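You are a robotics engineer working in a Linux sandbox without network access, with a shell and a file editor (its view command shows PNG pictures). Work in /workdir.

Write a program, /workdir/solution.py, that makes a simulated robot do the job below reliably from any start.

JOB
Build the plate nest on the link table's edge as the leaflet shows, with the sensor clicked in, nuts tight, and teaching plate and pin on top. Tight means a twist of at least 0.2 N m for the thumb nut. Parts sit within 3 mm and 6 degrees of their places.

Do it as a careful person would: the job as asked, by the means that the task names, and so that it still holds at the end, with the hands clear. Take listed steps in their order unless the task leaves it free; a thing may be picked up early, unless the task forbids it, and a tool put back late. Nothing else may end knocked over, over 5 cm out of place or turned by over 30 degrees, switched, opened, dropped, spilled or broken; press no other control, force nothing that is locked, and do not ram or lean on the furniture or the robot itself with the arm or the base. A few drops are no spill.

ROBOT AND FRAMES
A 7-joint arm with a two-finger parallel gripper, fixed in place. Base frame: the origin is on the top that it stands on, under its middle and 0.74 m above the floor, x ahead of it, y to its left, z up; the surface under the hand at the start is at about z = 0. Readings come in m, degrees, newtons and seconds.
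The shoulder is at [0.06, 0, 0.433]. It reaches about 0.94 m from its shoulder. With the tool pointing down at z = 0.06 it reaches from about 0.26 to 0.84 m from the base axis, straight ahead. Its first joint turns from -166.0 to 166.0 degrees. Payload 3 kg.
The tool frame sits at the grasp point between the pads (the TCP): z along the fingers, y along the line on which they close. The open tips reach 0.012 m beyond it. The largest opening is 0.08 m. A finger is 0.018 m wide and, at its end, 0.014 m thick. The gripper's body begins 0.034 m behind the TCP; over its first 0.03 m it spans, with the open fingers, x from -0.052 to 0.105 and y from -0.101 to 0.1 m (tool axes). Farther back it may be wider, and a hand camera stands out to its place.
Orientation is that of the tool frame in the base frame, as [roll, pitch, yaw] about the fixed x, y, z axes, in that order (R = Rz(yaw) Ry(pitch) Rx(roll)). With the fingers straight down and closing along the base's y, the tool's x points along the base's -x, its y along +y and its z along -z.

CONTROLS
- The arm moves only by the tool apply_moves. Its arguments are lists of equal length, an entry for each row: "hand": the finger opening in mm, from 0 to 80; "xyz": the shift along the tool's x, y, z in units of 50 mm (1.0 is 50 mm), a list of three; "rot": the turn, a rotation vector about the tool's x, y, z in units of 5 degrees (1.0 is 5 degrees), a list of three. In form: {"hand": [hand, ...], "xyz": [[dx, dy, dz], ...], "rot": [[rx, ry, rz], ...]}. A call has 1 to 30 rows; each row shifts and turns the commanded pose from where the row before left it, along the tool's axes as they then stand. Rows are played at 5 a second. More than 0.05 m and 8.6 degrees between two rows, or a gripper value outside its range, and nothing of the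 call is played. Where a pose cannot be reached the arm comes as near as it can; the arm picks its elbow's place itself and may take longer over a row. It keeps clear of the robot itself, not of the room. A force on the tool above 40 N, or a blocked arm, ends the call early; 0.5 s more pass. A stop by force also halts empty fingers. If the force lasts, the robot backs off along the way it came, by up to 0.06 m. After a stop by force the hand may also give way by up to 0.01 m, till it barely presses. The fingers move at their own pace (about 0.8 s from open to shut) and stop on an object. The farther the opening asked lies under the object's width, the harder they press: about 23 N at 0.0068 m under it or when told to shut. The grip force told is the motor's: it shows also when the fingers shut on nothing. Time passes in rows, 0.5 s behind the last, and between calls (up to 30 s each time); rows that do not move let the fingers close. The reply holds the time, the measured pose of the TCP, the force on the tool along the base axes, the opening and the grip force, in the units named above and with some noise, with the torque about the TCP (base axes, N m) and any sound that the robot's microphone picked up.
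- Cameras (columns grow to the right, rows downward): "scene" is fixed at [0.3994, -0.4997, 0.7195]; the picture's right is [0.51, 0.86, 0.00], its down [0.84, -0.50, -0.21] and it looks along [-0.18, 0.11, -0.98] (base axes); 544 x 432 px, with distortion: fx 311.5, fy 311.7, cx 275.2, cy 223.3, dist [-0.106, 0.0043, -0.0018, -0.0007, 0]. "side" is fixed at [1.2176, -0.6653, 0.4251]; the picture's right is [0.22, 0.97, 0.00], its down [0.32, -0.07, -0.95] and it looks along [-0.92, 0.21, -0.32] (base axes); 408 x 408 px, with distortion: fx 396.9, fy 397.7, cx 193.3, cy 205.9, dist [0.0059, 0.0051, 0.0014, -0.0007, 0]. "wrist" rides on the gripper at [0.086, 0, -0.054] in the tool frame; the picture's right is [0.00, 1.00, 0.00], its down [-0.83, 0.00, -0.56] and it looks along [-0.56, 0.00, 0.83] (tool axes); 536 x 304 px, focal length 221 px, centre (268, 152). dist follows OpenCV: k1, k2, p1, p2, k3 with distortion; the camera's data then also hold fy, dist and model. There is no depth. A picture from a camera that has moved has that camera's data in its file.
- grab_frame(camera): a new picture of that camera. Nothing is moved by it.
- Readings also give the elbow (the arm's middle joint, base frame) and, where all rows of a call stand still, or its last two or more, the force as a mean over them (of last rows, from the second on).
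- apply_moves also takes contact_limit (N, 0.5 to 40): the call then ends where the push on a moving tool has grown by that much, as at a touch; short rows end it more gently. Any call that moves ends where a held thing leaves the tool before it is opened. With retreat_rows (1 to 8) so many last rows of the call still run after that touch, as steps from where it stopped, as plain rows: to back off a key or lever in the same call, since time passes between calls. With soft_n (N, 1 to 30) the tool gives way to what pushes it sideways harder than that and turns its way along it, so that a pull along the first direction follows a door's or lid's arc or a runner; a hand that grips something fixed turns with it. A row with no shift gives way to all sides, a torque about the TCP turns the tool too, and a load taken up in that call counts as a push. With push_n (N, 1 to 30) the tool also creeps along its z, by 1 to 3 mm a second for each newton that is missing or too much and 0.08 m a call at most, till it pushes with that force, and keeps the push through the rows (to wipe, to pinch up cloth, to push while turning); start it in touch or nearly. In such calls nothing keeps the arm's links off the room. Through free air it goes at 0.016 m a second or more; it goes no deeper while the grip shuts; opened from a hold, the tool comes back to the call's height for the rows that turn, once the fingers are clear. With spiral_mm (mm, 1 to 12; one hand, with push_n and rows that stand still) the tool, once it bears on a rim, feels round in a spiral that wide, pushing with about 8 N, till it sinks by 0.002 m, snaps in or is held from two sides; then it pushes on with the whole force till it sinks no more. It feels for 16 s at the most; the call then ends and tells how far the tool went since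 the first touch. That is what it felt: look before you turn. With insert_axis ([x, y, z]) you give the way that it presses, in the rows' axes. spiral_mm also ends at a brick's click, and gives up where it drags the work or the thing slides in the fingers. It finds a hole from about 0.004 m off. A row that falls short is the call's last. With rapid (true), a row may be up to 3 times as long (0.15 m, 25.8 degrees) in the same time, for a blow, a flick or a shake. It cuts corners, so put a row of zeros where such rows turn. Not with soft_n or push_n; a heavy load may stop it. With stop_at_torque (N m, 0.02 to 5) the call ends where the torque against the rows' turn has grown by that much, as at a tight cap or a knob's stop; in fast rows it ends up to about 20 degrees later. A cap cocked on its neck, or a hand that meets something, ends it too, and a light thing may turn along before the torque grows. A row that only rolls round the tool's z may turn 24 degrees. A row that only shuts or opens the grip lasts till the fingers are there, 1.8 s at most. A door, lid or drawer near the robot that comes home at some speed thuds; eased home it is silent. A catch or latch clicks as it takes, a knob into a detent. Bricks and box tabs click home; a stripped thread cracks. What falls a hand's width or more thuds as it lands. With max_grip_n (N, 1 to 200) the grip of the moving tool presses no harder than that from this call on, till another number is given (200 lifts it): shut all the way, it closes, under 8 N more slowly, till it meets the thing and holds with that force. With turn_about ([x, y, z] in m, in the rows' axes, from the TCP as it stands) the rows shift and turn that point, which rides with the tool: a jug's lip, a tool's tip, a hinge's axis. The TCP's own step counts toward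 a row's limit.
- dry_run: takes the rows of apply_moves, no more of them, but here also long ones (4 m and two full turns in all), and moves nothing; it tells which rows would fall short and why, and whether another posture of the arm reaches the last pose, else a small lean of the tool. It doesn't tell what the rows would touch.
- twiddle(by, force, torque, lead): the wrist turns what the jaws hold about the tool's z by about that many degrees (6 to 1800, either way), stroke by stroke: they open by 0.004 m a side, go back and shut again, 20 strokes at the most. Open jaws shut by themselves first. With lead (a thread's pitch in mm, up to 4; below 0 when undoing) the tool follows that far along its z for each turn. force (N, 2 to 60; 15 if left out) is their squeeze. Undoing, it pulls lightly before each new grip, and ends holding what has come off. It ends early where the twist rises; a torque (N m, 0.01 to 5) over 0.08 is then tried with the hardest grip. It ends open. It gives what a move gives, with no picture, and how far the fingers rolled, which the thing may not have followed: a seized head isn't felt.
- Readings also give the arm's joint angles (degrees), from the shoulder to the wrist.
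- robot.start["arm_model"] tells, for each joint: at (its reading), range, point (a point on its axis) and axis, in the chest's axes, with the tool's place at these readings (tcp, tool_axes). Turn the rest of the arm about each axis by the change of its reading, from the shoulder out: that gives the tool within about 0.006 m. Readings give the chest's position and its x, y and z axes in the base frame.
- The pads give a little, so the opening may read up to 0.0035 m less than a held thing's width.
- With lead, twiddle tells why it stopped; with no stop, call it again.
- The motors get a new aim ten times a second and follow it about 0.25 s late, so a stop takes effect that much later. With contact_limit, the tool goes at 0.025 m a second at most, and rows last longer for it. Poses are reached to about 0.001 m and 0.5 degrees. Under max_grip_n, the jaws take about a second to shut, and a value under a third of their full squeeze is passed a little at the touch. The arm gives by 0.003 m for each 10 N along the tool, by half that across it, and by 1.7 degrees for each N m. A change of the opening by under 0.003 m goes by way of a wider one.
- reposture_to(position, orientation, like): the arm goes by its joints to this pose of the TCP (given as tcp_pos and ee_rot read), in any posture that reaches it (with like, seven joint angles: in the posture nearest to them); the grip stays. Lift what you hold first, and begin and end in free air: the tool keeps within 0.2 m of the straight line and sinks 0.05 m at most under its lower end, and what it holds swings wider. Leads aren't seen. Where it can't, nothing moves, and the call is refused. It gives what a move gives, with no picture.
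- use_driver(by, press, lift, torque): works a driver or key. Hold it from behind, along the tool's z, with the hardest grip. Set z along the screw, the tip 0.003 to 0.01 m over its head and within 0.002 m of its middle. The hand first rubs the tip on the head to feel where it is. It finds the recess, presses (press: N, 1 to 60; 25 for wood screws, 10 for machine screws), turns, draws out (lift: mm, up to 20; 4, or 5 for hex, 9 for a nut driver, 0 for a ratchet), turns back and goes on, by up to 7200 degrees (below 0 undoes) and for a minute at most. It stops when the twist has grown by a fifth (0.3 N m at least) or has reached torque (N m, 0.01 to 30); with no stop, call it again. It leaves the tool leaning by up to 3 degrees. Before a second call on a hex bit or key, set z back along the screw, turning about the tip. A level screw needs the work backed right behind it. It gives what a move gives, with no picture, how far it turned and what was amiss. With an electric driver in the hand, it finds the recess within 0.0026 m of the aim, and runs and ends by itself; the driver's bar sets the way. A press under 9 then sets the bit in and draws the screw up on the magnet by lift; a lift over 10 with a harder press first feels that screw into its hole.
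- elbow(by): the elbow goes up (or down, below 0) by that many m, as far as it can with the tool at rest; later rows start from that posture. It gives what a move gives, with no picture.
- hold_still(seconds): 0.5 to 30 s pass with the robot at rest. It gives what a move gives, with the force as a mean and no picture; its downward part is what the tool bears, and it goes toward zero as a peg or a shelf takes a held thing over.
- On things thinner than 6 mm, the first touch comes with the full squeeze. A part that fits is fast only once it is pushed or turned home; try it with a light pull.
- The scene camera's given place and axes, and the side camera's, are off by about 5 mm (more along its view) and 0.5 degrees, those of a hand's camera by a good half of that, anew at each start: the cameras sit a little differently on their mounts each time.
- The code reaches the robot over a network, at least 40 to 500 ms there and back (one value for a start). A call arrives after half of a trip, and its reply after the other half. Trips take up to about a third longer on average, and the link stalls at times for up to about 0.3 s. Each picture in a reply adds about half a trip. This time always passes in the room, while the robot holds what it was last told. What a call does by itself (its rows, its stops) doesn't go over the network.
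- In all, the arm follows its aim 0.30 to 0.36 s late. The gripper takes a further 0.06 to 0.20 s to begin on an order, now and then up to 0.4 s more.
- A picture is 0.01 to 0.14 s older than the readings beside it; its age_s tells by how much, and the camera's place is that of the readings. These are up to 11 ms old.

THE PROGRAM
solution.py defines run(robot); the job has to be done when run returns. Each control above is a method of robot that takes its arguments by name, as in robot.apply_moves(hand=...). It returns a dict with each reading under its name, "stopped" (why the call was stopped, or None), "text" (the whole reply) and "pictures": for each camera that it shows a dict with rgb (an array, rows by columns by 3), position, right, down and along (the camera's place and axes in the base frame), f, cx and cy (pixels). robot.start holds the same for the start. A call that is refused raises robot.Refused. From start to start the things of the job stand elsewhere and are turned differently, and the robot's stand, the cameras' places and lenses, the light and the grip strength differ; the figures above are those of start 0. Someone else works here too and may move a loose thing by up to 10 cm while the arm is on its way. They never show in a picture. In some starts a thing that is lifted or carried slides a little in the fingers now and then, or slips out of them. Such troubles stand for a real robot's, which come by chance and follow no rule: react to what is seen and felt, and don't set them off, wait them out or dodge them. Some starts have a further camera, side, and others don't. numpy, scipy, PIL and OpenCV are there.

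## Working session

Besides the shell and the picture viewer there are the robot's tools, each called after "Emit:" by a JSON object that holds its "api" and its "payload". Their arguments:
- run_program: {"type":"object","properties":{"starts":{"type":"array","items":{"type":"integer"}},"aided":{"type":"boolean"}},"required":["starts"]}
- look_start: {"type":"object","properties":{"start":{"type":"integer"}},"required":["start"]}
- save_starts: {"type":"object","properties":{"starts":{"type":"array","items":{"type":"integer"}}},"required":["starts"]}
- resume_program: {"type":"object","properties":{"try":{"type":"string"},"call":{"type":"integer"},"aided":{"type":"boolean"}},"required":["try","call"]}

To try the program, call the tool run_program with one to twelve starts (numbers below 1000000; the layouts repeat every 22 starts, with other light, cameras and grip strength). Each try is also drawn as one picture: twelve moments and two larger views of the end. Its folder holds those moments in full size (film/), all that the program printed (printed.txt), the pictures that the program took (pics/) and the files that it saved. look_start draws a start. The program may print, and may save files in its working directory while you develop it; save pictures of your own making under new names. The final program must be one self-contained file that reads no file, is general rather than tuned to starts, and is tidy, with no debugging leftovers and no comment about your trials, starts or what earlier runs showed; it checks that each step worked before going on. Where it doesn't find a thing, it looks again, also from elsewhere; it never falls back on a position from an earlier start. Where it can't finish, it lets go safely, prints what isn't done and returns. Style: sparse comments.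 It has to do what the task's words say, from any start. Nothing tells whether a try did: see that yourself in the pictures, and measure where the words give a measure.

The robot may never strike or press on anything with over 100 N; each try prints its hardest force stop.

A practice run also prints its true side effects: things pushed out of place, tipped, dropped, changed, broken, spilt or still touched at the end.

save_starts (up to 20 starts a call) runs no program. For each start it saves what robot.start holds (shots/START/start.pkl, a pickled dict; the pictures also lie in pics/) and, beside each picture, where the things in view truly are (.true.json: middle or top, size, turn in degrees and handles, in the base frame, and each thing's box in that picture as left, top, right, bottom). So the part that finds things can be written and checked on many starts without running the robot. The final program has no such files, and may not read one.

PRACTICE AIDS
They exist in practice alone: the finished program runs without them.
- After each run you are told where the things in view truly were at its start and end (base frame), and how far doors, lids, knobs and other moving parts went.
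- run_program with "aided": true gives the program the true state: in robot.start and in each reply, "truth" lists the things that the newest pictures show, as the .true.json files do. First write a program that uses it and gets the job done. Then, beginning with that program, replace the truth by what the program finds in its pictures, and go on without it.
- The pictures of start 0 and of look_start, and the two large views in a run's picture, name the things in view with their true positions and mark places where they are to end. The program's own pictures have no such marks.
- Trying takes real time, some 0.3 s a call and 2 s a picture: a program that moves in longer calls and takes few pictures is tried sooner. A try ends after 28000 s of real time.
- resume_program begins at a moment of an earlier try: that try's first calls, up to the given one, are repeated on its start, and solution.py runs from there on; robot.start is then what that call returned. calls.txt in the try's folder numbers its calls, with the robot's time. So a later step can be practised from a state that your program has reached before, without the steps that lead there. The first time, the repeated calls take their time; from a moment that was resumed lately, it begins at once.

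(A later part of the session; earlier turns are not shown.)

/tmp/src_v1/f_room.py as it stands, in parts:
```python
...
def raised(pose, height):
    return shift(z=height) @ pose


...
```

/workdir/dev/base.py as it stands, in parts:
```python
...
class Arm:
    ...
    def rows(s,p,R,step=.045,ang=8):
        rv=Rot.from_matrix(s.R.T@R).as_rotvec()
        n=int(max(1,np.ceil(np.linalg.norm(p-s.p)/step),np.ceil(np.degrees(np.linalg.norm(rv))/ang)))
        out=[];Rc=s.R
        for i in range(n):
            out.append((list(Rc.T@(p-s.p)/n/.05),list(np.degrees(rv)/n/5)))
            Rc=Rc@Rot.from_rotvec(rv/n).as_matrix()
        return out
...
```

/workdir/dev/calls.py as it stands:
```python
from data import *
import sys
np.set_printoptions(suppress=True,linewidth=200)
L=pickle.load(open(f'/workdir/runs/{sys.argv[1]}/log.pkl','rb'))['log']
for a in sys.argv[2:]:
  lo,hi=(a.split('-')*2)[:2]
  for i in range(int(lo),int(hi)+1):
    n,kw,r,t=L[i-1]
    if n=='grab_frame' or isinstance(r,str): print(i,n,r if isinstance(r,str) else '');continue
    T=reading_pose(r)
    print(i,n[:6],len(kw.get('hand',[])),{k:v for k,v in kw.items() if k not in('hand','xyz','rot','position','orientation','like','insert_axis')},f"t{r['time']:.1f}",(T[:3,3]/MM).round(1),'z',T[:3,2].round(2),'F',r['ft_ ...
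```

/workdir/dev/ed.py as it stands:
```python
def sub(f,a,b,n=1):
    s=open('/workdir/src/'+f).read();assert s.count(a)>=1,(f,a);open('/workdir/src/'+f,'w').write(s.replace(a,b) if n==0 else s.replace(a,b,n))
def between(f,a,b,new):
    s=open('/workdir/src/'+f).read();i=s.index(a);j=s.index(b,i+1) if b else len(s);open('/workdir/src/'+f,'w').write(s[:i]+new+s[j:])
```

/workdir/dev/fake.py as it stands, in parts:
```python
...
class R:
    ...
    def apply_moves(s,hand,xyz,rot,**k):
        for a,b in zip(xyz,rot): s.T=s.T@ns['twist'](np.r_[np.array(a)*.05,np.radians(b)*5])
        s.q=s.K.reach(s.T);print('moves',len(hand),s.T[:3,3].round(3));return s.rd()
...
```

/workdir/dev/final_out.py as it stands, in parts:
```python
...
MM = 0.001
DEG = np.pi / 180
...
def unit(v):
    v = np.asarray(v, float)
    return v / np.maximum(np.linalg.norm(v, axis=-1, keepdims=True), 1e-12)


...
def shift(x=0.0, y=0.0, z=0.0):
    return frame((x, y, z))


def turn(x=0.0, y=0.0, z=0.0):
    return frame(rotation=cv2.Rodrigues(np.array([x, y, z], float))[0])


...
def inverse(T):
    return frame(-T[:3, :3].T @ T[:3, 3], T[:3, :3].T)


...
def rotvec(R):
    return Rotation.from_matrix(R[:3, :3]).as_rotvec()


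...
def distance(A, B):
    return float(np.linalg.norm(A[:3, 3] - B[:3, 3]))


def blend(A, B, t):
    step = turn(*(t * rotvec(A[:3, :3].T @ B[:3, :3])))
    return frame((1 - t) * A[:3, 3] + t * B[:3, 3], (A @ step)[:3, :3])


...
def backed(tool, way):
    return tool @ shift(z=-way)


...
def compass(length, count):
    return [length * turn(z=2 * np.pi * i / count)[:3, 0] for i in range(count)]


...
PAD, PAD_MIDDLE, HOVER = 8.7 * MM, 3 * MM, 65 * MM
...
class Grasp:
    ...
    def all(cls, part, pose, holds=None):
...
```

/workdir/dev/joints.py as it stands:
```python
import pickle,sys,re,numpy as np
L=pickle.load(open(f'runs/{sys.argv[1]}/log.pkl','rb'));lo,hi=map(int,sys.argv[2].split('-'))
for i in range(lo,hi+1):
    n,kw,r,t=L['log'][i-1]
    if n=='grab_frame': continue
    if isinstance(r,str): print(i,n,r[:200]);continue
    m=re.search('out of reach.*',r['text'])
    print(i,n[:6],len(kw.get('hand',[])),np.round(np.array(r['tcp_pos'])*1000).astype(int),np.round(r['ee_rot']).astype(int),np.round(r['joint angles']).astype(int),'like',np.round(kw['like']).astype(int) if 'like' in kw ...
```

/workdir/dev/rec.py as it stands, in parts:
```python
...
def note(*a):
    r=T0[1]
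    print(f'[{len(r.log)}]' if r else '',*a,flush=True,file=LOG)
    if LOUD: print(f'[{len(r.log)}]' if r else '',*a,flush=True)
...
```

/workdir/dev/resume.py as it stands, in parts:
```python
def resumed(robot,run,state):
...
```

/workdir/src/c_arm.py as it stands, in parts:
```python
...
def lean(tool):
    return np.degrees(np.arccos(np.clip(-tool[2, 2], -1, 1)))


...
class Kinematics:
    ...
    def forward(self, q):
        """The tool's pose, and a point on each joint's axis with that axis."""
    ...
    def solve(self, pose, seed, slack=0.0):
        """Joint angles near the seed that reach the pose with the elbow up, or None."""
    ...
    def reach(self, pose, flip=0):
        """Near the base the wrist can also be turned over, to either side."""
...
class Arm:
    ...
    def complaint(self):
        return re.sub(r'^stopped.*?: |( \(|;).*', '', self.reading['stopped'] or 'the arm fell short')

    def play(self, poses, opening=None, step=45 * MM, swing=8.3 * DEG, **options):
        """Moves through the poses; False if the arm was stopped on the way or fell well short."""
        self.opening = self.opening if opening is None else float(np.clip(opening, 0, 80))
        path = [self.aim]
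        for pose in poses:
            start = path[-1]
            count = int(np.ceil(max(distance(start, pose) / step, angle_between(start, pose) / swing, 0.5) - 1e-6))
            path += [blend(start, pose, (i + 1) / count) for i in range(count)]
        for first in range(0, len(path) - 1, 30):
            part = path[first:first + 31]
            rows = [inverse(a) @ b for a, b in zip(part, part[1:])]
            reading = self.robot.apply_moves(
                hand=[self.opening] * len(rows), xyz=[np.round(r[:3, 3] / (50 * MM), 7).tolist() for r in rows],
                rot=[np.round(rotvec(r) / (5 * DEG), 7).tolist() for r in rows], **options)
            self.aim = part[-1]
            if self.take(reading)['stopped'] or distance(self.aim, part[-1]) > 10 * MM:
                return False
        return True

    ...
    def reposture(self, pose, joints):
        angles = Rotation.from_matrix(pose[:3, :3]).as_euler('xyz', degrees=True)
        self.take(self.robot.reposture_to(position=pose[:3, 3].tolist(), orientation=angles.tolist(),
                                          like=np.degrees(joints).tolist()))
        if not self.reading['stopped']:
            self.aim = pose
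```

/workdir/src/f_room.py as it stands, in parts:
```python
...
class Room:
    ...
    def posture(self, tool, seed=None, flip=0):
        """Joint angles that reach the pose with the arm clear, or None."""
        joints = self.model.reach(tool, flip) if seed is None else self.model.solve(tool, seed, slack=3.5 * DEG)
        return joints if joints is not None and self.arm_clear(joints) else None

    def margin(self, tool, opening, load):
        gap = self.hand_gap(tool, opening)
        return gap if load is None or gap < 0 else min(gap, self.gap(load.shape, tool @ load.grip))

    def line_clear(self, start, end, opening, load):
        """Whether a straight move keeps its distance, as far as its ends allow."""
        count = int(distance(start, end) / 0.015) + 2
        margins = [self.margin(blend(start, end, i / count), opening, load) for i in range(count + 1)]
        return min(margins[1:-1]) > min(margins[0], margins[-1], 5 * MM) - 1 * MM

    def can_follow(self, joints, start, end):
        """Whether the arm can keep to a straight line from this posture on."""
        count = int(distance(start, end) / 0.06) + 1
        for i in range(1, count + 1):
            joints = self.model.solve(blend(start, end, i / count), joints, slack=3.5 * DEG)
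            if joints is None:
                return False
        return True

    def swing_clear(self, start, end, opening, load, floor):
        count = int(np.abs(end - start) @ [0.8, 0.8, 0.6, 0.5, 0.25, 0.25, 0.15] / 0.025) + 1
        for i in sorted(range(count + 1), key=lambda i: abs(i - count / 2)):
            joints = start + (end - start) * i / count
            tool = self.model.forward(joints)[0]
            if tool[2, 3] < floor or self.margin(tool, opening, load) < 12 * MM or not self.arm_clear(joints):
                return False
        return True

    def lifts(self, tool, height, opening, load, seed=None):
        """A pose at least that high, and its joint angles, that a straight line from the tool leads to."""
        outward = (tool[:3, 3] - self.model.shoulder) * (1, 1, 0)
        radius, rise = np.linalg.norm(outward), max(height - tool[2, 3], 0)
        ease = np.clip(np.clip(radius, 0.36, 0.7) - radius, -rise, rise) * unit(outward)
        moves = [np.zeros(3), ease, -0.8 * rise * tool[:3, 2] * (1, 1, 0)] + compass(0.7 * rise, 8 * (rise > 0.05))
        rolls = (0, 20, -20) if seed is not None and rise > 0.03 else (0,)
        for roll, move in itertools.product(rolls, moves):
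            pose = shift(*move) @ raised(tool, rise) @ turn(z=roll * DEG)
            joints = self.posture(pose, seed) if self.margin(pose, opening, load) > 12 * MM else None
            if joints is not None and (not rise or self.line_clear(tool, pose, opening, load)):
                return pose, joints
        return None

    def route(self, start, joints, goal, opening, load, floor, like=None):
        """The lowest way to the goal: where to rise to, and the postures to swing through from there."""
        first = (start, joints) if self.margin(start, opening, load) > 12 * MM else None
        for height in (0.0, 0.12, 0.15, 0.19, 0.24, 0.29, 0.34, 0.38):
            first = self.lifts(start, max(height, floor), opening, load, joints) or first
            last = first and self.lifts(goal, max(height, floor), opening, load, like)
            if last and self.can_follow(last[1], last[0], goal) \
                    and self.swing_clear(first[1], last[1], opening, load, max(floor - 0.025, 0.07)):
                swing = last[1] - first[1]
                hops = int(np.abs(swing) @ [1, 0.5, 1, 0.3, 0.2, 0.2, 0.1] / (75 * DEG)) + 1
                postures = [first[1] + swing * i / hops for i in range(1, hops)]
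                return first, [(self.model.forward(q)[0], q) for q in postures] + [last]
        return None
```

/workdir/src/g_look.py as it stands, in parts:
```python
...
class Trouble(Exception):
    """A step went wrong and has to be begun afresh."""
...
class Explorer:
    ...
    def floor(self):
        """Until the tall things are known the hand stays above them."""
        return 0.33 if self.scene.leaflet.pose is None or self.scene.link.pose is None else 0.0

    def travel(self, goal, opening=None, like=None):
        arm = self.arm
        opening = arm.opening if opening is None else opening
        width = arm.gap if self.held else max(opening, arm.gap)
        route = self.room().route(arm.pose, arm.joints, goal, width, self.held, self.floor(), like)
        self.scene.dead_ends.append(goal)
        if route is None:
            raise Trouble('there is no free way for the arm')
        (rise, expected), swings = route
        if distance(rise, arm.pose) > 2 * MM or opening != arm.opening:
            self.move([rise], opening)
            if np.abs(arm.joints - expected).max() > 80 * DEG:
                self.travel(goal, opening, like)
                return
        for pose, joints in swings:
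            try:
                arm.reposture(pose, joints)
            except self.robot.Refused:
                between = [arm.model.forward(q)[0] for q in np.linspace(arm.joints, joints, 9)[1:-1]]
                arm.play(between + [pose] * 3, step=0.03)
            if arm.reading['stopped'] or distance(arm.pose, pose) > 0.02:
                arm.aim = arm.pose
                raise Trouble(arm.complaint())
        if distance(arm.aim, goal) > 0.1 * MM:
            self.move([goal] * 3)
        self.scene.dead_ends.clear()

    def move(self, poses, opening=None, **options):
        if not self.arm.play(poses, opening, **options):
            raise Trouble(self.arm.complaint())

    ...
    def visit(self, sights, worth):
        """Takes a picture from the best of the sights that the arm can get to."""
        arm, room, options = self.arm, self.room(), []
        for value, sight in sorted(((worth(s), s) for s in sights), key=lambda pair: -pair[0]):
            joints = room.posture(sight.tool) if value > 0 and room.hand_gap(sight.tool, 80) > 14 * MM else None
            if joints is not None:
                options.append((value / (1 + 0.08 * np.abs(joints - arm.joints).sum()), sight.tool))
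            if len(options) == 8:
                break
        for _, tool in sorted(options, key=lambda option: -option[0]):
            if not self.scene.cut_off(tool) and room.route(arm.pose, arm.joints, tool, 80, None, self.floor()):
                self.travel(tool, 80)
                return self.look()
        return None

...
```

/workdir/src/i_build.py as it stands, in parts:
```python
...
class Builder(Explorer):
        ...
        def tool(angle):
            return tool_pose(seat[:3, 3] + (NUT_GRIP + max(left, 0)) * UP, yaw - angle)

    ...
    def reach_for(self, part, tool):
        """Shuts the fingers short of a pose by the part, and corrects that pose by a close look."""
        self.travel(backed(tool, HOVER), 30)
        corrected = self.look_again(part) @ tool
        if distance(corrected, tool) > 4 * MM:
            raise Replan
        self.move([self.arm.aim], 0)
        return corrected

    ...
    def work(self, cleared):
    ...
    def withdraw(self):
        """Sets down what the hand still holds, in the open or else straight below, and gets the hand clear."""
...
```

```bash
cd /workdir && cat > /tmp/e4.py <<'E'
exec(open('/workdir/dev/ed.py').read())
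sub('c_arm.py','''            rows = [inverse(a) @ b for a, b in zip(part, part[1:])]
            reading = self.robot.apply_moves(
                hand=[self.opening] * len(rows), xyz=[np.round(r[:3, 3] / (50 * MM), 7).tolist() for r in rows],
                rot=[np.round(rotvec(r) / (5 * DEG), 7).tolist() for r in rows], **options)
''','''            reading = self.robot.apply_moves(**self.rows(part), **options)
''')
sub('c_arm.py','''    def play(self,''','''    def rows(self, path):
        steps = [inverse(a) @ b for a, b in zip(path, path[1:])]
        return dict(hand=[self.opening] * len(steps), xyz=[np.round(s[:3, 3] / (50 * MM), 7).tolist() for s in steps],
                    rot=[np.round(rotvec(s) / (5 * DEG), 7).tolist() for s in steps])

    def can_play(self, poses):
        """Asks the arm whether it can go through the poses, unless they are all within easy reach."""
        path = [self.aim, *poses]
        easy = all(0.35 < np.hypot(*pose[:2, 3] - self.model.shoulder[:2]) < 0.65 and lean(pose) < 35 for pose in path)
        if easy or all(distance(pose, self.pose) < 2 * MM for pose in poses):
            return True
        return 'would fall short' not in self.robot.dry_run(**self.rows(path))['text']

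    def play(self,''')
between('f_room.py','''    def can_follow(''','''    def swing_clear''','''    def can_follow(self, start, joints, end, like):
        """Whether the arm should keep to a straight line from this posture on, and end with such a wrist."""
        count = int(distance(start, end) / 0.06) + 1
        for i in range(1, count + 1):
            joints = self.model.solve(blend(start, end, i / count), joints, slack=3.5 * DEG)
            if joints is None:
                return False
        return like is None or abs(joints[4] - like[4]) < 60 * DEG

''')
between('f_room.py','''    def lifts(''',None,'''    def lifts(self, tool, height, opening, load, seed=None):
        """Free poses at least that high, with their joint angles, that a straight line from the tool leads to."""
        outward = (tool[:3, 3] - self.model.shoulder) * (1, 1, 0)
        radius, rise = np.linalg.norm(outward), max(height - tool[2, 3], 0)
        ease = np.clip(np.clip(radius, 0.36, 0.7) - radius, -rise, rise) * unit(outward)
        moves = [np.zeros(3)] + [ease, -0.8 * rise * tool[:3, 2] * (1, 1, 0)] * bool(rise)
        moves += compass(0.7 * rise, 8 * (rise > 0.05)) + compass(0.1, 8 * (radius < 0.3 and 0.03 < rise < 0.1))
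        rolls = (0, 20, -20) if seed is not None and rise > 0.03 else (0,)
        for roll, move in itertools.product(rolls, moves):
            pose = shift(*move) @ raised(tool, rise) @ turn(z=roll * DEG)
            joints = self.posture(pose, seed) if self.margin(pose, opening, load) > 12 * MM else None
            if joints is not None and (not rise or self.line_clear(tool, pose, opening, load)):
                yield pose, joints

    def routes(self, arm, goal, opening, load, floor, like, shunned):
        """Ways to the goal, the lowest first: where to rise to, and the postures to swing through from there."""
        first = (arm.pose, arm.joints) if self.margin(arm.pose, opening, load) > 12 * MM else None
        for height in np.unique(np.maximum((0.0, 0.12, 0.15, 0.19, 0.24, 0.29, 0.34, 0.38), floor)):
            firsts = self.lifts(arm.pose, height, opening, load, arm.joints)
            lasts = self.lifts(goal, height, opening, load, like)
            first = next((lift for lift in firsts if arm.can_play([lift[0]])), first)
            last = first and next((lift for lift in lasts if not shunned(lift[0])), None)
            if last and self.swing_clear(first[1], last[1], opening, load, max(floor - 0.025, 0.07)):
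                swing = last[1] - first[1]
                hops = int(np.abs(swing) @ [1, 0.5, 1, 0.3, 0.2, 0.2, 0.1] / (75 * DEG)) + 1
                postures = [first[1] + swing * i / hops for i in range(1, hops)]
                yield [first] + [(self.model.forward(q)[0], q) for q in postures] + [last]
''')
between('g_look.py','''    def travel(''','''    def move(''','''    def route(self, goal, opening, like=None):
        """The lowest way whose last stretch the arm should manage, else the lowest of all."""
        room, doubtful = self.room(), None
        width = self.arm.gap if self.held else max(opening, self.arm.gap)
        for route in room.routes(self.arm, goal, width, self.held, self.floor(), like, self.scene.cut_off):
            if room.can_follow(*route[-1], goal, like):
                return route
            doubtful = doubtful or route
        return doubtful

    def follow(self, route, opening):
        """False if the arm has risen into quite another posture than the route goes on from."""
        arm, (rise, expected) = self.arm, route[0]
        if distance(rise, arm.pose) > 2 * MM or opening != arm.opening:
            self.move([rise], opening)
            if np.abs(arm.joints - expected).max() > 80 * DEG:
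                return False
        for pose, joints in route[1:]:
            try:
                arm.reposture(pose, joints)
            except self.robot.Refused:
                between = [arm.model.forward(q)[0] for q in np.linspace(arm.joints, joints, 9)[1:-1]]
                arm.play(between + [pose] * 3, step=0.03)
            if arm.reading['stopped'] or distance(arm.pose, pose) > 0.02:
                arm.aim = arm.pose
                raise Trouble(arm.complaint())
        return True

    def travel(self, goal, opening=None, like=None, onward=()):
        """Goes to the goal, in a posture from which the arm can also get through the onward poses."""
        arm, dead_ends = self.arm, self.scene.dead_ends
        opening = arm.opening if opening is None else opening
        try:
            for route in itertools.takewhile(bool, (self.route(goal, opening, like) for _ in range(5))):
                if not self.follow(route, opening):
                    continue
                if arm.can_play([goal, *onward]):
                    self.move([goal] * (3 if distance(arm.aim, goal) > 0.1 * MM else 0))
                    dead_ends.clear()
                    return
                note('DEAD END', (arm.pose[:3, 3] / MM).round(), (arm.joints / DEG).round())
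                dead_ends.append(arm.pose)
            raise Trouble('there is no free way for the arm')
        except Trouble:
            dead_ends.append(goal)
            raise

''')
sub('g_look.py',"room.route(arm.pose, arm.joints, tool, 80, None, self.floor())","self.route(tool, 80)")
sub('i_build.py','''        arm = self.arm
        self.travel(grasp.tool @ grasp.approach[0], grasp.opening, grasp.like)
''','''        arm, (hover, knee) = self.arm, grasp.approach
        self.travel(grasp.tool @ hover, grasp.opening, grasp.like, [grasp.tool @ knee, grasp.tool, grasp.tool @ knee])
''')
sub('i_build.py',"self.travel(backed(tool, HOVER), 30)","self.travel(backed(tool, HOVER), 30, onward=[tool])")
E
python3 /tmp/e4.py; grep -n "\.route(" src/*.py dev/mc.py dev/fake.py | cut -c1-160; cat dev/rec.py | head -50; cat > dev/x_187.py <<'E'
def run(robot):
    b=resumed(robot,'040_start187',163);p=b.named['second nut']
    undone=b.undone
    b.undone=lambda:[] if p.seated else undone()
    try: b.work(True)
    except Hopeless as e: print('Stop',e)
    b.withdraw();print(b.undone())
E
python3 dev/load.py dev/resume.py dev/x_187.py dev/rec.py
```

```text
src/g_look.py:70:            for route in itertools.takewhile(bool, (self.route(goal, opening, like) for _ in range(5))):
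src/g_look.py:118:            if not self.scene.cut_off(tool) and self.route(tool, 80):
import pickle,time,traceback,glob,os
LOG=open('notes.txt','w');LOUD=False
T0=[time.time(),None]
def note(*a):
    r=T0[1]
    print(f'[{len(r.log)}]' if r else '',*a,flush=True,file=LOG)
    if LOUD: print(f'[{len(r.log)}]' if r else '',*a,flush=True)
def twist_of(a,b,part):
    return ((apply(a,part.shape.centre)-apply(b,part.shape.centre))/MM).round(1).tolist()+(rotvec(a@inverse(b))/DEG).round(1).tolist()
def checkpoint(b):
    s=b.scene
    pickle.dump(dict(things={t.name:(t.pose,t.grip,t.seated) for t in [s.link,s.leaflet,s.holder]+s.parts},table=s.table,lens=b.lens.__dict__,
      held=b.held and b.held.name,tight=[t.name for t in b.tight],last={t.name:p for t,p in b.last_seen.items()},opening=b.arm.opening,width=b.held and b.held.width),open(f'state{len(T0[1].log)}.pkl','wb'))
class Recorder:
    def __init__(s,robot): s.robot,s.start,s.Refused,s.log=robot,robot.start,robot.Refused,[]
    def __getattr__(s,name):
        def call(**kw):
            t=time.process_time()
            try: r=getattr(s.robot,name)(**kw)
            except s.Refused as e:
                s.log.append((name,kw,str(e),t));note('REFUSED',name,str(e)[:200]);raise
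            s.log.append((name,kw,r,t))
            if r.get('stopped'): note('STOP',name,str(r['stopped'])[:140])
            return r
        return call
_run=run
def run(robot):
    r=Recorder(robot);T0[1]=r
    try: _run(r)
    except Exception: traceback.print_exc(file=__import__('sys').stdout)
    finally:
        pickle.dump(dict(start=r.start,log=r.log),open('log.pkl','wb'));print('cpu',round(time.process_time()),'real',round(time.time()-T0[0]),'calls',len(r.log))
```

Emit:
{"api": "resume_program", "payload": {"try": "040_start187", "call": 172}}

```text
start 187: the program ran to its end; ended at 513 s after 103 calls; force stops 1, the hardest at 40 N; side effects: none; picture: runs/042_start187/film.png
truly, at the start (base frame, m): height spacer middle [0.508, -0.684, 0.009], turned 88.0 degrees; nest deck middle [0.357, -0.667, 0.005], turned -133.0 degrees; corner guide middle [0.491, -0.371, 0.022], turned -21.0 degrees; corner guide middle [0.522, -0.18, 0.022], turned -14.0 degrees; corner guide middle [0.405, -0.361, 0.022], turned -84.0 degrees; corner guide middle [0.319, -0.228, 0.022], turned -117.0 degrees; teaching plate middle [0.387, 0.104, 0.015], turned -176.0 degrees; teaching pin middle [0.225, -0.031, 0.025], turned 169.0 degrees; plate sensor middle [0.258, -0.072, 0.018], turned 172.0 degrees; thumb nut middle [0.163, -0.202, 0.009], turned -100.0 degrees; thumb nut middle [0.548, -0.489, 0.009], turned -148.0 degrees; leaflet middle [0.096, -0.475, 0.133], turned 79.0 degrees
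truly, at the end (base frame, m): height spacer middle [0.35, -0.4, 0.061], turned 90.0 degrees; nest deck middle [0.35, -0.401, 0.075], turned 90.0 degrees; corner guide middle [0.491, -0.371, 0.022], turned -21.0 degrees; corner guide middle [0.522, -0.18, 0.022], turned -14.0 degrees; corner guide middle [0.5, -0.281, 0.022], turned 0.0 degrees; corner guide middle [0.319, -0.228, 0.022], turned -117.0 degrees; teaching plate middle [0.387, 0.104, 0.015], turned -176.0 degrees; teaching pin middle [0.225, -0.031, 0.025], turned 169.0 degrees; plate sensor middle [0.35, -0.4, 0.063], turned -149.0 degrees; thumb nut middle [0.35, -0.37, 0.095], turned -97.0 degrees; thumb nut middle [0.35, -0.43, 0.088], turned -111.0 degrees; leaflet middle [0.096, -0.475, 0.133], turned 79.0 degrees; parts holder middle [0.43, -0.1, 0.01], turned 90.0 degrees
Trying again: there is no free way for the arm.
Trying again: there is no free way for the arm.
Trying again: there is no free way for the arm.
Trying again: there is no free way for the arm.
Trying again: there is no free way for the arm.
Trying again: there is no free way for the arm.
Trying again: there is no free way for the arm.
Trying again: there is no free way for the arm.
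Trying again: there is no free way for the arm.
Trying again: there is no free way for the arm.
Trying again: there is no free way for the arm.
Trying again: there is no free way for the arm.
Trying again: there is no free way for the arm.
Trying again: there is no free way for the arm.
Trying again: there is no free way for the arm.
Trying again: there is no free way for the arm.
Trying again: there is no free way for the arm.
Trying again: there is no free way for the arm.
Trying again: there is no free way for the arm.
[]
cpu 8 real 98 calls 103
```

```bash
cd /workdir && grep -v "TROUBLE there is no" runs/042_start187/notes.txt | cut -c1-150; sed -i "s/if n=='grab_frame': continue/if n in('grab_frame','dry_run'): continue/" dev/joints.py; python3 dev/joints.py 042_start187 1-100 | cut -c1-200
```

```text
[0] PLAN second nut 4.0 ((0, 3, 0), 0.0)
[6] hover second nut e0.55 c0.97 px203 at [ 162.8 -201.9    0. ] up1.00 1 [-1.6 -0.4  0. ]
[8] at second nut e0.48 c0.99 px520 at [ 162.8 -202.1   -0.4] up1.00 [ 0.1 -0.2 -0.4] arm [ 1.1 -0.7  1.5]
[9] gap 26.1 43.7
[18] grip  e0.42 [0.3, -0.1, -0.2, 0.1, -0.0, 0.0] e0.26 [-0.8, 0.0, 0.9, 0.1, -0.1, 0.0] e0.43 [1.0, -0.0, -0.5, 0.0, 0.5, 0.0]
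[22] grip  e0.43 [0.3, 0.0, -0.2, 0.1, 0.0, 0.0] e0.25 [-0.8, 0.1, 1.0, 0.1, -0.2, -0.0] e0.44 [0.7, 0.1, -0.4, 0.0, 0.5, 0.0]
[26] grip  e0.43 [0.2, -0.0, -0.1, 0.0, 0.0, 0.0] e0.08 [-0.6, 0.1, 1.2, -0.1, -0.4, -0.0] e0.43 [0.5, -0.0, -0.3, 0.0, 0.4, 0.0]
[30] grip  e0.43 [0.1, 0.0, -0.1, 0.0, 0.0, 0.0] e0.10 [-0.7, 0.1, 1.2, -0.1, -0.4, -0.0] e0.30 [-4.6, -0.1, 2.8, 0.0, -4.9, -0.0]
[34] grip  e0.43 [0.1, 0.0, -0.1, -0.0, 0.1, 0.0] e0.09 [-0.7, 0.0, 1.2, -0.1, -0.4, -0.0] e0.44 [0.2, 0.0, -0.1, -0.0, 0.5, 0.0]
[38] grip  e0.44 [0.0, -0.0, -0.0, -0.0, 0.0, 0.0] e0.08 [-0.7, -0.0, 1.2, -0.2, -0.4, -0.0] e0.44 [0.1, -0.0, -0.1, -0.0, 0.3, 0.0]
[42] grip  e0.43 [0.0, -0.0, -0.0, 0.0, 0.0, -0.0] e0.07 [-0.6, 0.0, 1.2, -0.2, -0.4, -0.0] e0.44 [0.1, -0.0, -0.0, -0.0, 0.2, 0.0]
[46] grip  e0.43 [0.0, -0.0, -0.0, 0.0, 0.0, -0.0] e0.07 [-0.5, -0.0, 1.3, -0.1, -0.4, -0.0] e0.43 [0.1, -0.0, -0.0, 0.0, 0.2, 0.0]
[50] grip  e0.44 [0.0, 0.0, -0.0, 0.0, 0.0, 0.0] e0.07 [-0.4, 0.0, 1.3, -0.2, -0.4, -0.0] e0.45 [0.1, 0.0, -0.0, 0.0, 0.3, 0.0]
[54] grip  e0.44 [0.0, -0.0, 0.0, 0.1, 0.1, -0.0] e0.07 [-0.4, 0.0, 1.3, -0.1, -0.3, -0.0] e0.44 [0.0, -0.0, 0.0, 0.1, 0.4, 0.0]
[58] grip  e0.43 [-0.0, 0.0, -0.0, 0.0, 0.0, 0.0] e0.06 [-0.6, 0.0, 1.3, -0.1, -0.3, -0.0] e0.44 [-0.0, 0.0, 0.0, 0.0, 0.2, 0.0]
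[62] grip  e0.44 [-0.0, -0.0, 0.0, -0.0, 0.0, 0.0] e0.06 [-0.5, 0.0, 1.3, -0.1, -0.3, -0.0] e0.44 [-0.0, -0.0, 0.0, -0.0, 0.3, 0.0]
[66] grip  e0.44 [0.0, 0.0, -0.0, -0.0, 0.0, 0.0] e0.06 [-0.6, 0.0, 1.3, -0.1, -0.3, -0.0] e0.44 [-0.0, 0.0, 0.0, -0.0, 0.3, 0.0]
[70] grip  e0.43 [0.0, 0.0, -0.0, -0.0, 0.0, 0.0] e0.06 [-0.6, -0.0, 1.3, -0.1, -0.3, -0.0] e0.43 [0.0, -0.0, -0.0, 0.0, 0.3, 0.0]
[74] grip  e0.43 [-0.0, -0.0, -0.0, 0.0, 0.0, -0.0] e0.15 [-0.9, 0.1, 1.2, -0.1, -0.2, -0.0] e0.44 [-0.1, 0.0, 0.0, 0.0, 0.3, 0.0]
[78] grip  e0.43 [-0.0, 0.0, 0.0, -0.0, 0.0, 0.0] e0.09 [-0.8, 0.0, 1.2, -0.1, -0.2, -0.0] e0.44 [-0.0, 0.0, 0.0, -0.0, 0.2, 0.0]
[82] grip  e0.43 [-0.0, 0.0, 0.0, -0.0, 0.0, 0.0] e0.28 [-1.1, 0.0, 1.0, -0.1, -0.1, -0.0] e0.44 [-0.1, -0.0, 0.1, 0.0, 0.2, 0.0]
[86] grip  e0.42 [0.0, -0.0, -0.0, -0.1, -0.0, 0.0] e0.08 [-0.7, -0.0, 1.2, -0.2, -0.2, 0.0] e0.32 [-4.2, -0.0, 2.6, 0.1, -5.2, -0.0]
[90] grip  e0.42 [-0.0, -0.0, 0.0, -0.1, -0.1, 0.0] e0.06 [-0.5, -0.0, 1.3, -0.1, -0.3, 0.0] e0.31 [-4.6, -0.1, 2.8, -0.0, -5.4, -0.0]
[96] grip  e0.37 [-0.1, -0.1, 0.1, 0.0, 0.1, 0.0] e0.07 [-0.2, -0.0, 1.4, 0.1, -0.1, -0.0] e0.26 [-3.8, 0.2, 2.2, 0.2, -2.6, 0.0]
[96] base link table e0.58 c0.87 px806 at [ 349.5 -400.3   -1.1] up1.00 [-0.3 -0.3 -1.1]
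[98] press [0.5 1.  1.2] []
[100] STOP apply_moves stopped in row 4: the force on the tool passed its limit at 40 N (the readings are from after the stop); the commanded pose is 
[102] seat second nut e0.49 c0.98 px235 at [ 350.2 -370.    85.8] up1.00 [ 0.3  0.  -0.1] 0.2 proud e0.44 [0.5 0.4 0.8]
2 apply_ 3 [ 264 -203  121] [-180    0   75] [-41  15 -10 171 -24  -6  78] like   
3 repost 0 [ 265 -199  120] [180   0  75] [-15  18 -10 162  83   3  -3] like [-15  18 -11 162  82   3  -2]  
5 apply_ 5 [ 166 -200   80] [180   0  75] [-13  30 -25 160 122  14 -53] like   
7 apply_ 3 [ 163 -198   13] [180   0  75] [-11  47 -24 153 133  24 -58] like   
9 apply_ 2 [ 163 -198   13] [180   0  75] [-11  47 -24 153 133  24 -58] like   
10 apply_ 5 [ 164 -198   66] [180   0  75] [-12  34 -25 159 126  17 -55] like   
14 apply_ 5 [ 286 -196  240] [180   0  75] [  78   56 -101  168   72   59   17] like   
91 repost 0 [ 207 -208  159] [-156   -3   67] [ 46  45 -76 162  55  53  26] like [ 46  44 -76 162  54  52  26]  
92 repost 0 [ 214 -201  115] [-150  -11   67] [ 12  30 -50 156  35  44  36] like [ 13  31 -50 156  36  44  36]  
93 repost 0 [ 290 -249  132] [-162  -13   72] [-19  19 -25 150  18  37  44] like [-19  19 -25 150  18  37  45]  
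94 repost 0 [ 351 -366  240] [180   0  75] [-51   6  -1 144   0  30  54] like [-52   6   0 144   0  30  54]  
95 apply_ 5 [ 351 -367  123] [180   0  75] [-50  25  -1 141   1  13  52] like   
97 apply_ 4 [ 351 -367  106] [180   0  75] [-50  28  -1 140   2  11  52] like   
98 apply_ 4 [ 351 -366   98] [180   1  74] [-48  30  -2 140   3  10  52] like   
99 apply_ 1 [ 351 -366   98] [180   1  74] [-48  30  -2 140   3  10  52] like   
100 apply_ 4 [ 347 -363  111] [180   1  74] [-48  27  -3 142   3  11  52] like  stopped in row 4: the force on the tool passed its limit at  
```

```bash
cd /workdir && ls; wc -l src/*.py; python3 dev/calls.py 042_start187 97-101
```

```text
bak
dev
pics
runs
shots
solution.py
src
start0
view
   239 src/a_geom.py
   153 src/b_parts.py
   155 src/c_arm.py
   298 src/d_view.py
   281 src/e_find.py
   105 src/f_room.py
   231 src/g_look.py
   373 src/h_plan.py
   572 src/i_build.py
  2407 total
97 apply_ 4 {} t486.7 [ 351.1 -367.1  106. ] z [ 0.   -0.01 -1.  ] F [0.1, 0.6, -0.4] T [0.01, -0.01, 0.02] gap 26.1  
98 apply_ 4 {'push_n': 7, 'spiral_mm': 4} t505.1 [ 351.1 -366.    98.5] z [-0.   -0.01 -1.  ] F [9.2, -3.5, 1.0] T [0.06, 0.13, 0.04] gap 26.0  
99 apply_ 1 {} t507.2 [ 351.2 -366.    98.5] z [-0.   -0.01 -1.  ] F [0.2, -0.1, -0.3] T [-0.02, 0.04, 0.0] gap 34.1  
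100 apply_ 4 {} t508.8 [ 346.8 -363.4  111.4] z [-0.   -0.02 -1.  ] F [-0.7, -0.5, 0.5] T [0.0, 0.04, 0.0] gap 39.0  stopped in row 4: the force on the tool passed its limit at 
101 apply_ 2 {} t511.0 [ 347.9 -363.3  136.8] z [-0.   -0.02 -1.  ] F [-1.1, 0.5, 0.1] T [0.01, 0.0, 0.02] gap 33.7  
```

```bash
cd /workdir && cat src/f_room.py
```

```text
# ---------------------------------------------------------------- free space

AMPLE = 20 * MM


class Room:
    """The space that the known things leave for the arm."""

    def __init__(self, things, model):
        self.things, self.model = things, model
        self.skins = [apply(t.pose, t.skin) for t in things]
        self.low = np.array([skin.min(0) - t.berth for skin, t in zip(self.skins, things)])
        self.high = np.array([skin.max(0) + t.berth for skin, t in zip(self.skins, things)])

    def _near(self, low, high):
        index = np.flatnonzero(np.all((self.low < high + AMPLE) & (self.high > low - AMPLE), axis=1))
        return [(self.things[i], self.skins[i]) for i in index]

    def gap(self, shape, pose):
        """The distance from a shape to the nearest thing, up to AMPLE."""
        corners, to_local, gap = apply(pose, shape.corners), inverse(pose), AMPLE
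        for thing, skin in self._near(corners.min(0), corners.max(0)):
            local = to_local[:3, :3] @ skin.T + to_local[:3, 3:]
            beyond = np.maximum(shape.low[:, None] - local, local - shape.high[:, None]).max(0)
            local = local[:, beyond < gap + thing.berth]
            if local.size:
                gap = min(gap, shape.depth(local.T).min() - thing.berth)
        return gap

    def hand_gap(self, tool, opening):
        """What is left between the hand and anything else; below 0 if it comes too near."""
        fingers = finger_shape(round(opening))
        if apply(tool, fingers.corners)[:, 2].min() < 0.5 * MM or apply(tool, HAND.corners)[:, 2].min() < 2.5 * MM:
            return -AMPLE
        gap = self.gap(fingers, tool) - 0.7 * MM
        return gap if gap < 0 else min(gap, self.gap(HAND, tool) - 3 * MM)

    def arm_clear(self, joints):
        centres, radii = self.model.links(joints)
        return np.all(centres[:, 2] > radii + 0.01) and all(
            np.all(t.bulk.depth(apply(inverse(t.pose), centres)) > radii)
            for t, _ in self._near((centres - radii[:, None]).min(0), (centres + radii[:, None]).max(0)))

    def posture(self, tool, seed=None, flip=0):
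        """Joint angles that reach the pose with the arm clear, or None."""
        joints = self.model.reach(tool, flip) if seed is None else self.model.solve(tool, seed, slack=3.5 * DEG)
        return joints if joints is not None and self.arm_clear(joints) else None

    def margin(self, tool, opening, load):
        gap = self.hand_gap(tool, opening)
        return gap if load is None or gap < 0 else min(gap, self.gap(load.shape, tool @ load.grip))

    def line_clear(self, start, end, opening, load):
        """Whether a straight move keeps its distance, as far as its ends allow."""
        count = int(distance(start, end) / 0.015) + 2
        margins = [self.margin(blend(start, end, i / count), opening, load) for i in range(count + 1)]
        return min(margins[1:-1]) > min(margins[0], margins[-1], 5 * MM) - 1 * MM

    def can_follow(self, start, joints, end, like):
        """Whether the arm should keep to a straight line from this posture on, and end with such a wrist."""
        count = int(distance(start, end) / 0.06) + 1
        for i in range(1, count + 1):
            joints = self.model.solve(blend(start, end, i / count), joints, slack=3.5 * DEG)
            if joints is None:
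                return False
        return like is None or abs(joints[4] - like[4]) < 60 * DEG

    def swing_clear(self, start, end, opening, load, floor):
        count = int(np.abs(end - start) @ [0.8, 0.8, 0.6, 0.5, 0.25, 0.25, 0.15] / 0.025) + 1
        for i in sorted(range(count + 1), key=lambda i: abs(i - count / 2)):
            joints = start + (end - start) * i / count
            tool = self.model.forward(joints)[0]
            if tool[2, 3] < floor or self.margin(tool, opening, load) < 12 * MM or not self.arm_clear(joints):
                return False
        return True

    def lifts(self, tool, height, opening, load, seed=None):
        """Free poses at least that high, with their joint angles, that a straight line from the tool leads to."""
        outward = (tool[:3, 3] - self.model.shoulder) * (1, 1, 0)
        radius, rise = np.linalg.norm(outward), max(height - tool[2, 3], 0)
        ease = np.clip(np.clip(radius, 0.36, 0.7) - radius, -rise, rise) * unit(outward)
        moves = [np.zeros(3)] + [ease, -0.8 * rise * tool[:3, 2] * (1, 1, 0)] * bool(rise)
        moves += compass(0.7 * rise, 8 * (rise > 0.05)) + compass(0.1, 8 * (radius < 0.3 and 0.03 < rise < 0.1))
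        rolls = (0, 20, -20) if seed is not None and rise > 0.03 else (0,)
        for roll, move in itertools.product(rolls, moves):
            pose = shift(*move) @ raised(tool, rise) @ turn(z=roll * DEG)
            joints = self.posture(pose, seed) if self.margin(pose, opening, load) > 12 * MM else None
            if joints is not None and (not rise or self.line_clear(tool, pose, opening, load)):
                yield pose, joints

    def routes(self, arm, goal, opening, load, floor, like, shunned):
        """Ways to the goal, the lowest first: where to rise to, and the postures to swing through from there."""
        first = (arm.pose, arm.joints) if self.margin(arm.pose, opening, load) > 12 * MM else None
        for height in np.unique(np.maximum((0.0, 0.12, 0.15, 0.19, 0.24, 0.29, 0.34, 0.38), floor)):
            firsts = self.lifts(arm.pose, height, opening, load, arm.joints)
            lasts = self.lifts(goal, height, opening, load, like)
            first = next((lift for lift in firsts if arm.can_play([lift[0]])), first)
            last = first and next((lift for lift in lasts if not shunned(lift[0])), None)
            if last and self.swing_clear(first[1], last[1], opening, load, max(floor - 0.025, 0.07)):
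                swing = last[1] - first[1]
                hops = int(np.abs(swing) @ [1, 0.5, 1, 0.3, 0.2, 0.2, 0.1] / (75 * DEG)) + 1
                postures = [first[1] + swing * i / hops for i in range(1, hops)]
                yield [first] + [(self.model.forward(q)[0], q) for q in postures] + [last]
```

```bash
cd /workdir && cat src/c_arm.py
```

```text
# ---------------------------------------------------------------- the arm

CAMERA = shift(0.086, 0, -0.0535) @ turn(y=-34.18 * DEG) @ turn(z=90 * DEG)


def tool_pose(position, yaw, pitch=0.0):
    """Fingers down, the camera towards yaw; a positive pitch lifts the camera."""
    return shift(*position) @ turn(z=yaw) @ turn(x=np.pi) @ turn(y=pitch)


def lean(tool):
    return np.degrees(np.arccos(np.clip(-tool[2, 2], -1, 1)))


def reading_pose(reading):
    return frame(reading['tcp_pos'], Rotation.from_euler('xyz', reading['ee_rot'], degrees=True).as_matrix())


class Kinematics:
    def __init__(self, start):
        model = start['arm_model']
        chest = frame(start['chest position'], np.array(start['chest axes']).T)
        self.rest = np.radians(model['at'])
        self.low = np.radians(np.maximum(np.array(model['range'])[:, 0] + 4, [-360, -360, -360, 33, -360, -360, -360]))
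        self.spare = np.radians([4, 4, 4, 1.5, 4, 4, 4])
        self.high = np.radians(model['range'])[:, 1] - self.spare
        self.points, self.axes = apply(chest, model['point']), unit(np.array(model['axis']) @ chest[:3, :3].T)
        self.tool = chest @ frame(model['tcp'], np.array(model['tool_axes']).T)
        self.shoulder = self.points[0]

    def forward(self, q):
        """The tool's pose, and a point on each joint's axis with that axis."""
        R, t, points, axes = np.eye(3), np.zeros(3), np.zeros((7, 3)), np.zeros((7, 3))
        for i in range(7):
            points[i], axes[i] = R @ self.points[i] + t, R @ self.axes[i]
            R = R @ cv2.Rodrigues(self.axes[i] * (q[i] - self.rest[i]))[0]
            t = points[i] - R @ self.points[i]
        return frame(t, R) @ self.tool, points, axes

    def solve(self, pose, seed, slack=0.0):
        """Joint angles near the seed that reach the pose with the elbow up, or None."""
        limits = self.low - slack, self.high + np.minimum(slack, self.spare)
        q, weight, last = np.clip(seed, *limits), np.array([1, 1, 0.15, 1, 1, 1, 1]), np.inf
        for step in range(40):
            tool, points, axes = self.forward(q)
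            error = np.r_[pose[:3, 3] - tool[:3, 3], 0.3 * cv2.Rodrigues(pose[:3, :3] @ tool[:3, :3].T)[0][:, 0]]
            size = np.linalg.norm(error)
            if size < 0.4 * MM:
                return q
            if step > 5 and size > 0.97 * last:
                return None
            last = size
            arms = tool[:3, 3] - points
            linear = axes[:, [1, 2, 0]] * arms[:, [2, 0, 1]] - axes[:, [2, 0, 1]] * arms[:, [1, 2, 0]]
            J = np.r_[linear.T, 0.3 * axes.T] * weight
            change = weight * (J.T @ np.linalg.solve(J @ J.T + 1e-4 * np.eye(6), error))
            q = np.clip(q + change * min(1, 0.5 / np.abs(change).max()), *limits)
        return None

    def reach(self, pose, flip=0):
        """Near the base the wrist can also be turned over, to either side."""
        wrist = pose[:3, 3] - 0.207 * pose[:3, 2] - self.shoulder
        if np.linalg.norm(wrist) > (0.42 if flip else 0.81):
            return None
        azimuth = np.arctan2(wrist[1], wrist[0])
        roll = azimuth - np.arctan2(-pose[0, 1], pose[1, 1]) - 2.1 * flip
        roll = (roll + 225 * DEG) % (2 * np.pi) - 225 * DEG
        far = np.clip((np.hypot(wrist[0], wrist[1]) - 0.2) / 0.55, 0, 1)
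        if flip:
            return self.solve(pose, np.array([azimuth + 0.45 * flip, 0.7, -0.26 * flip, 2.6, 2.5 * flip, 0.3, roll]))
        return self.solve(pose, np.array([azimuth, 1.1 * far, 0, 2.8 - 1.7 * far, 0, 0.2 + 0.7 * far, roll]))

    def links(self, q):
        """Spheres round the wrist and the forearm."""
        _, points, axes = self.forward(q)
        wrist, elbow = points[5], points[3]
        centres = [wrist + 0.06 * axes[5], wrist - 0.06 * axes[5], (wrist + points[6]) / 2,
                   0.75 * wrist + 0.25 * elbow, 0.5 * wrist + 0.5 * elbow, 0.25 * wrist + 0.75 * elbow, elbow]
        return np.array(centres), np.array([0.068, 0.068, 0.065, 0.095, 0.085, 0.08, 0.09])


class Arm:
    """Plays poses as rows and keeps track of the pose that is commanded."""

    def __init__(self, robot):
        self.robot = robot
        self.model = Kinematics(robot.start)
        self.opening, self.sounds = 80.0, []
        self.take(robot.start, rebase=True)

    def take(self, reading, rebase=False):
        self.reading = reading
        self.pose = reading_pose(reading)
        self.joints = np.radians(reading['joint angles'])
        self.gap = reading['finger_gap'] / MM
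        self.sounds += re.findall('[a-z]+', str(reading.get('heard', '')))
        if rebase or reading['stopped'] or 'out of reach' in reading['text']:
            self.aim = self.pose
        return reading

    def complaint(self):
        return re.sub(r'^stopped.*?: |( \(|;).*', '', self.reading['stopped'] or 'the arm fell short')

    def rows(self, path):
        steps = [inverse(a) @ b for a, b in zip(path, path[1:])]
        return dict(hand=[self.opening] * len(steps), xyz=[np.round(s[:3, 3] / (50 * MM), 7).tolist() for s in steps],
                    rot=[np.round(rotvec(s) / (5 * DEG), 7).tolist() for s in steps])

    def can_play(self, poses):
        """Asks the arm whether it can go through the poses, unless they are all within easy reach."""
        path = [self.aim, *poses]
        easy = all(0.35 < np.hypot(*pose[:2, 3] - self.model.shoulder[:2]) < 0.65 and lean(pose) < 35 for pose in path)
        if easy or all(distance(pose, self.pose) < 2 * MM for pose in poses):
            return True
        return 'would fall short' not in self.robot.dry_run(**self.rows(path))['text']

    def play(self, poses, opening=None, step=45 * MM, swing=8.3 * DEG, **options):
        """Moves through the poses; False if the arm was stopped on the way or fell well short."""
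        self.opening = self.opening if opening is None else float(np.clip(opening, 0, 80))
        path = [self.aim]
        for pose in poses:
            start = path[-1]
            count = int(np.ceil(max(distance(start, pose) / step, angle_between(start, pose) / swing, 0.5) - 1e-6))
            path += [blend(start, pose, (i + 1) / count) for i in range(count)]
        for first in range(0, len(path) - 1, 30):
            part = path[first:first + 31]
            reading = self.robot.apply_moves(**self.rows(part), **options)
            self.aim = part[-1]
            if self.take(reading)['stopped'] or distance(self.aim, part[-1]) > 10 * MM:
                return False
        return True

    def grip(self, opening, **options):
        return self.play([self.aim], opening, **options)

    def roll(self, angle, sink, swing, **options):
        count = int(abs(angle) / swing) + 1
        poses = [self.aim @ twist(np.array([0, 0, sink, 0, 0, angle]) * (i + 1) / count) for i in range(count)]
        return self.play(poses, swing=swing, **options)

    def press(self, force, slide=np.zeros(3), **options):
        """Presses straight down, and then slides along."""
        to_tool, count = self.aim[:3, :3].T, int(np.ceil(np.linalg.norm(slide) / (4 * MM)))
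        rows = [[0.0] * 3] * 4 + [(to_tool @ slide / max(count, 1) / (50 * MM)).tolist()] * count
        self.take(self.robot.apply_moves(hand=[self.opening] * len(rows), xyz=rows, rot=[[0.0] * 3] * len(rows),
                                         push_n=force, insert_axis=(to_tool @ -UP).tolist(), **options), rebase=True)

    def reposture(self, pose, joints):
        angles = Rotation.from_matrix(pose[:3, :3]).as_euler('xyz', degrees=True)
        self.take(self.robot.reposture_to(position=pose[:3, 3].tolist(), orientation=angles.tolist(),
                                          like=np.degrees(joints).tolist()))
        if not self.reading['stopped']:
            self.aim = pose
```

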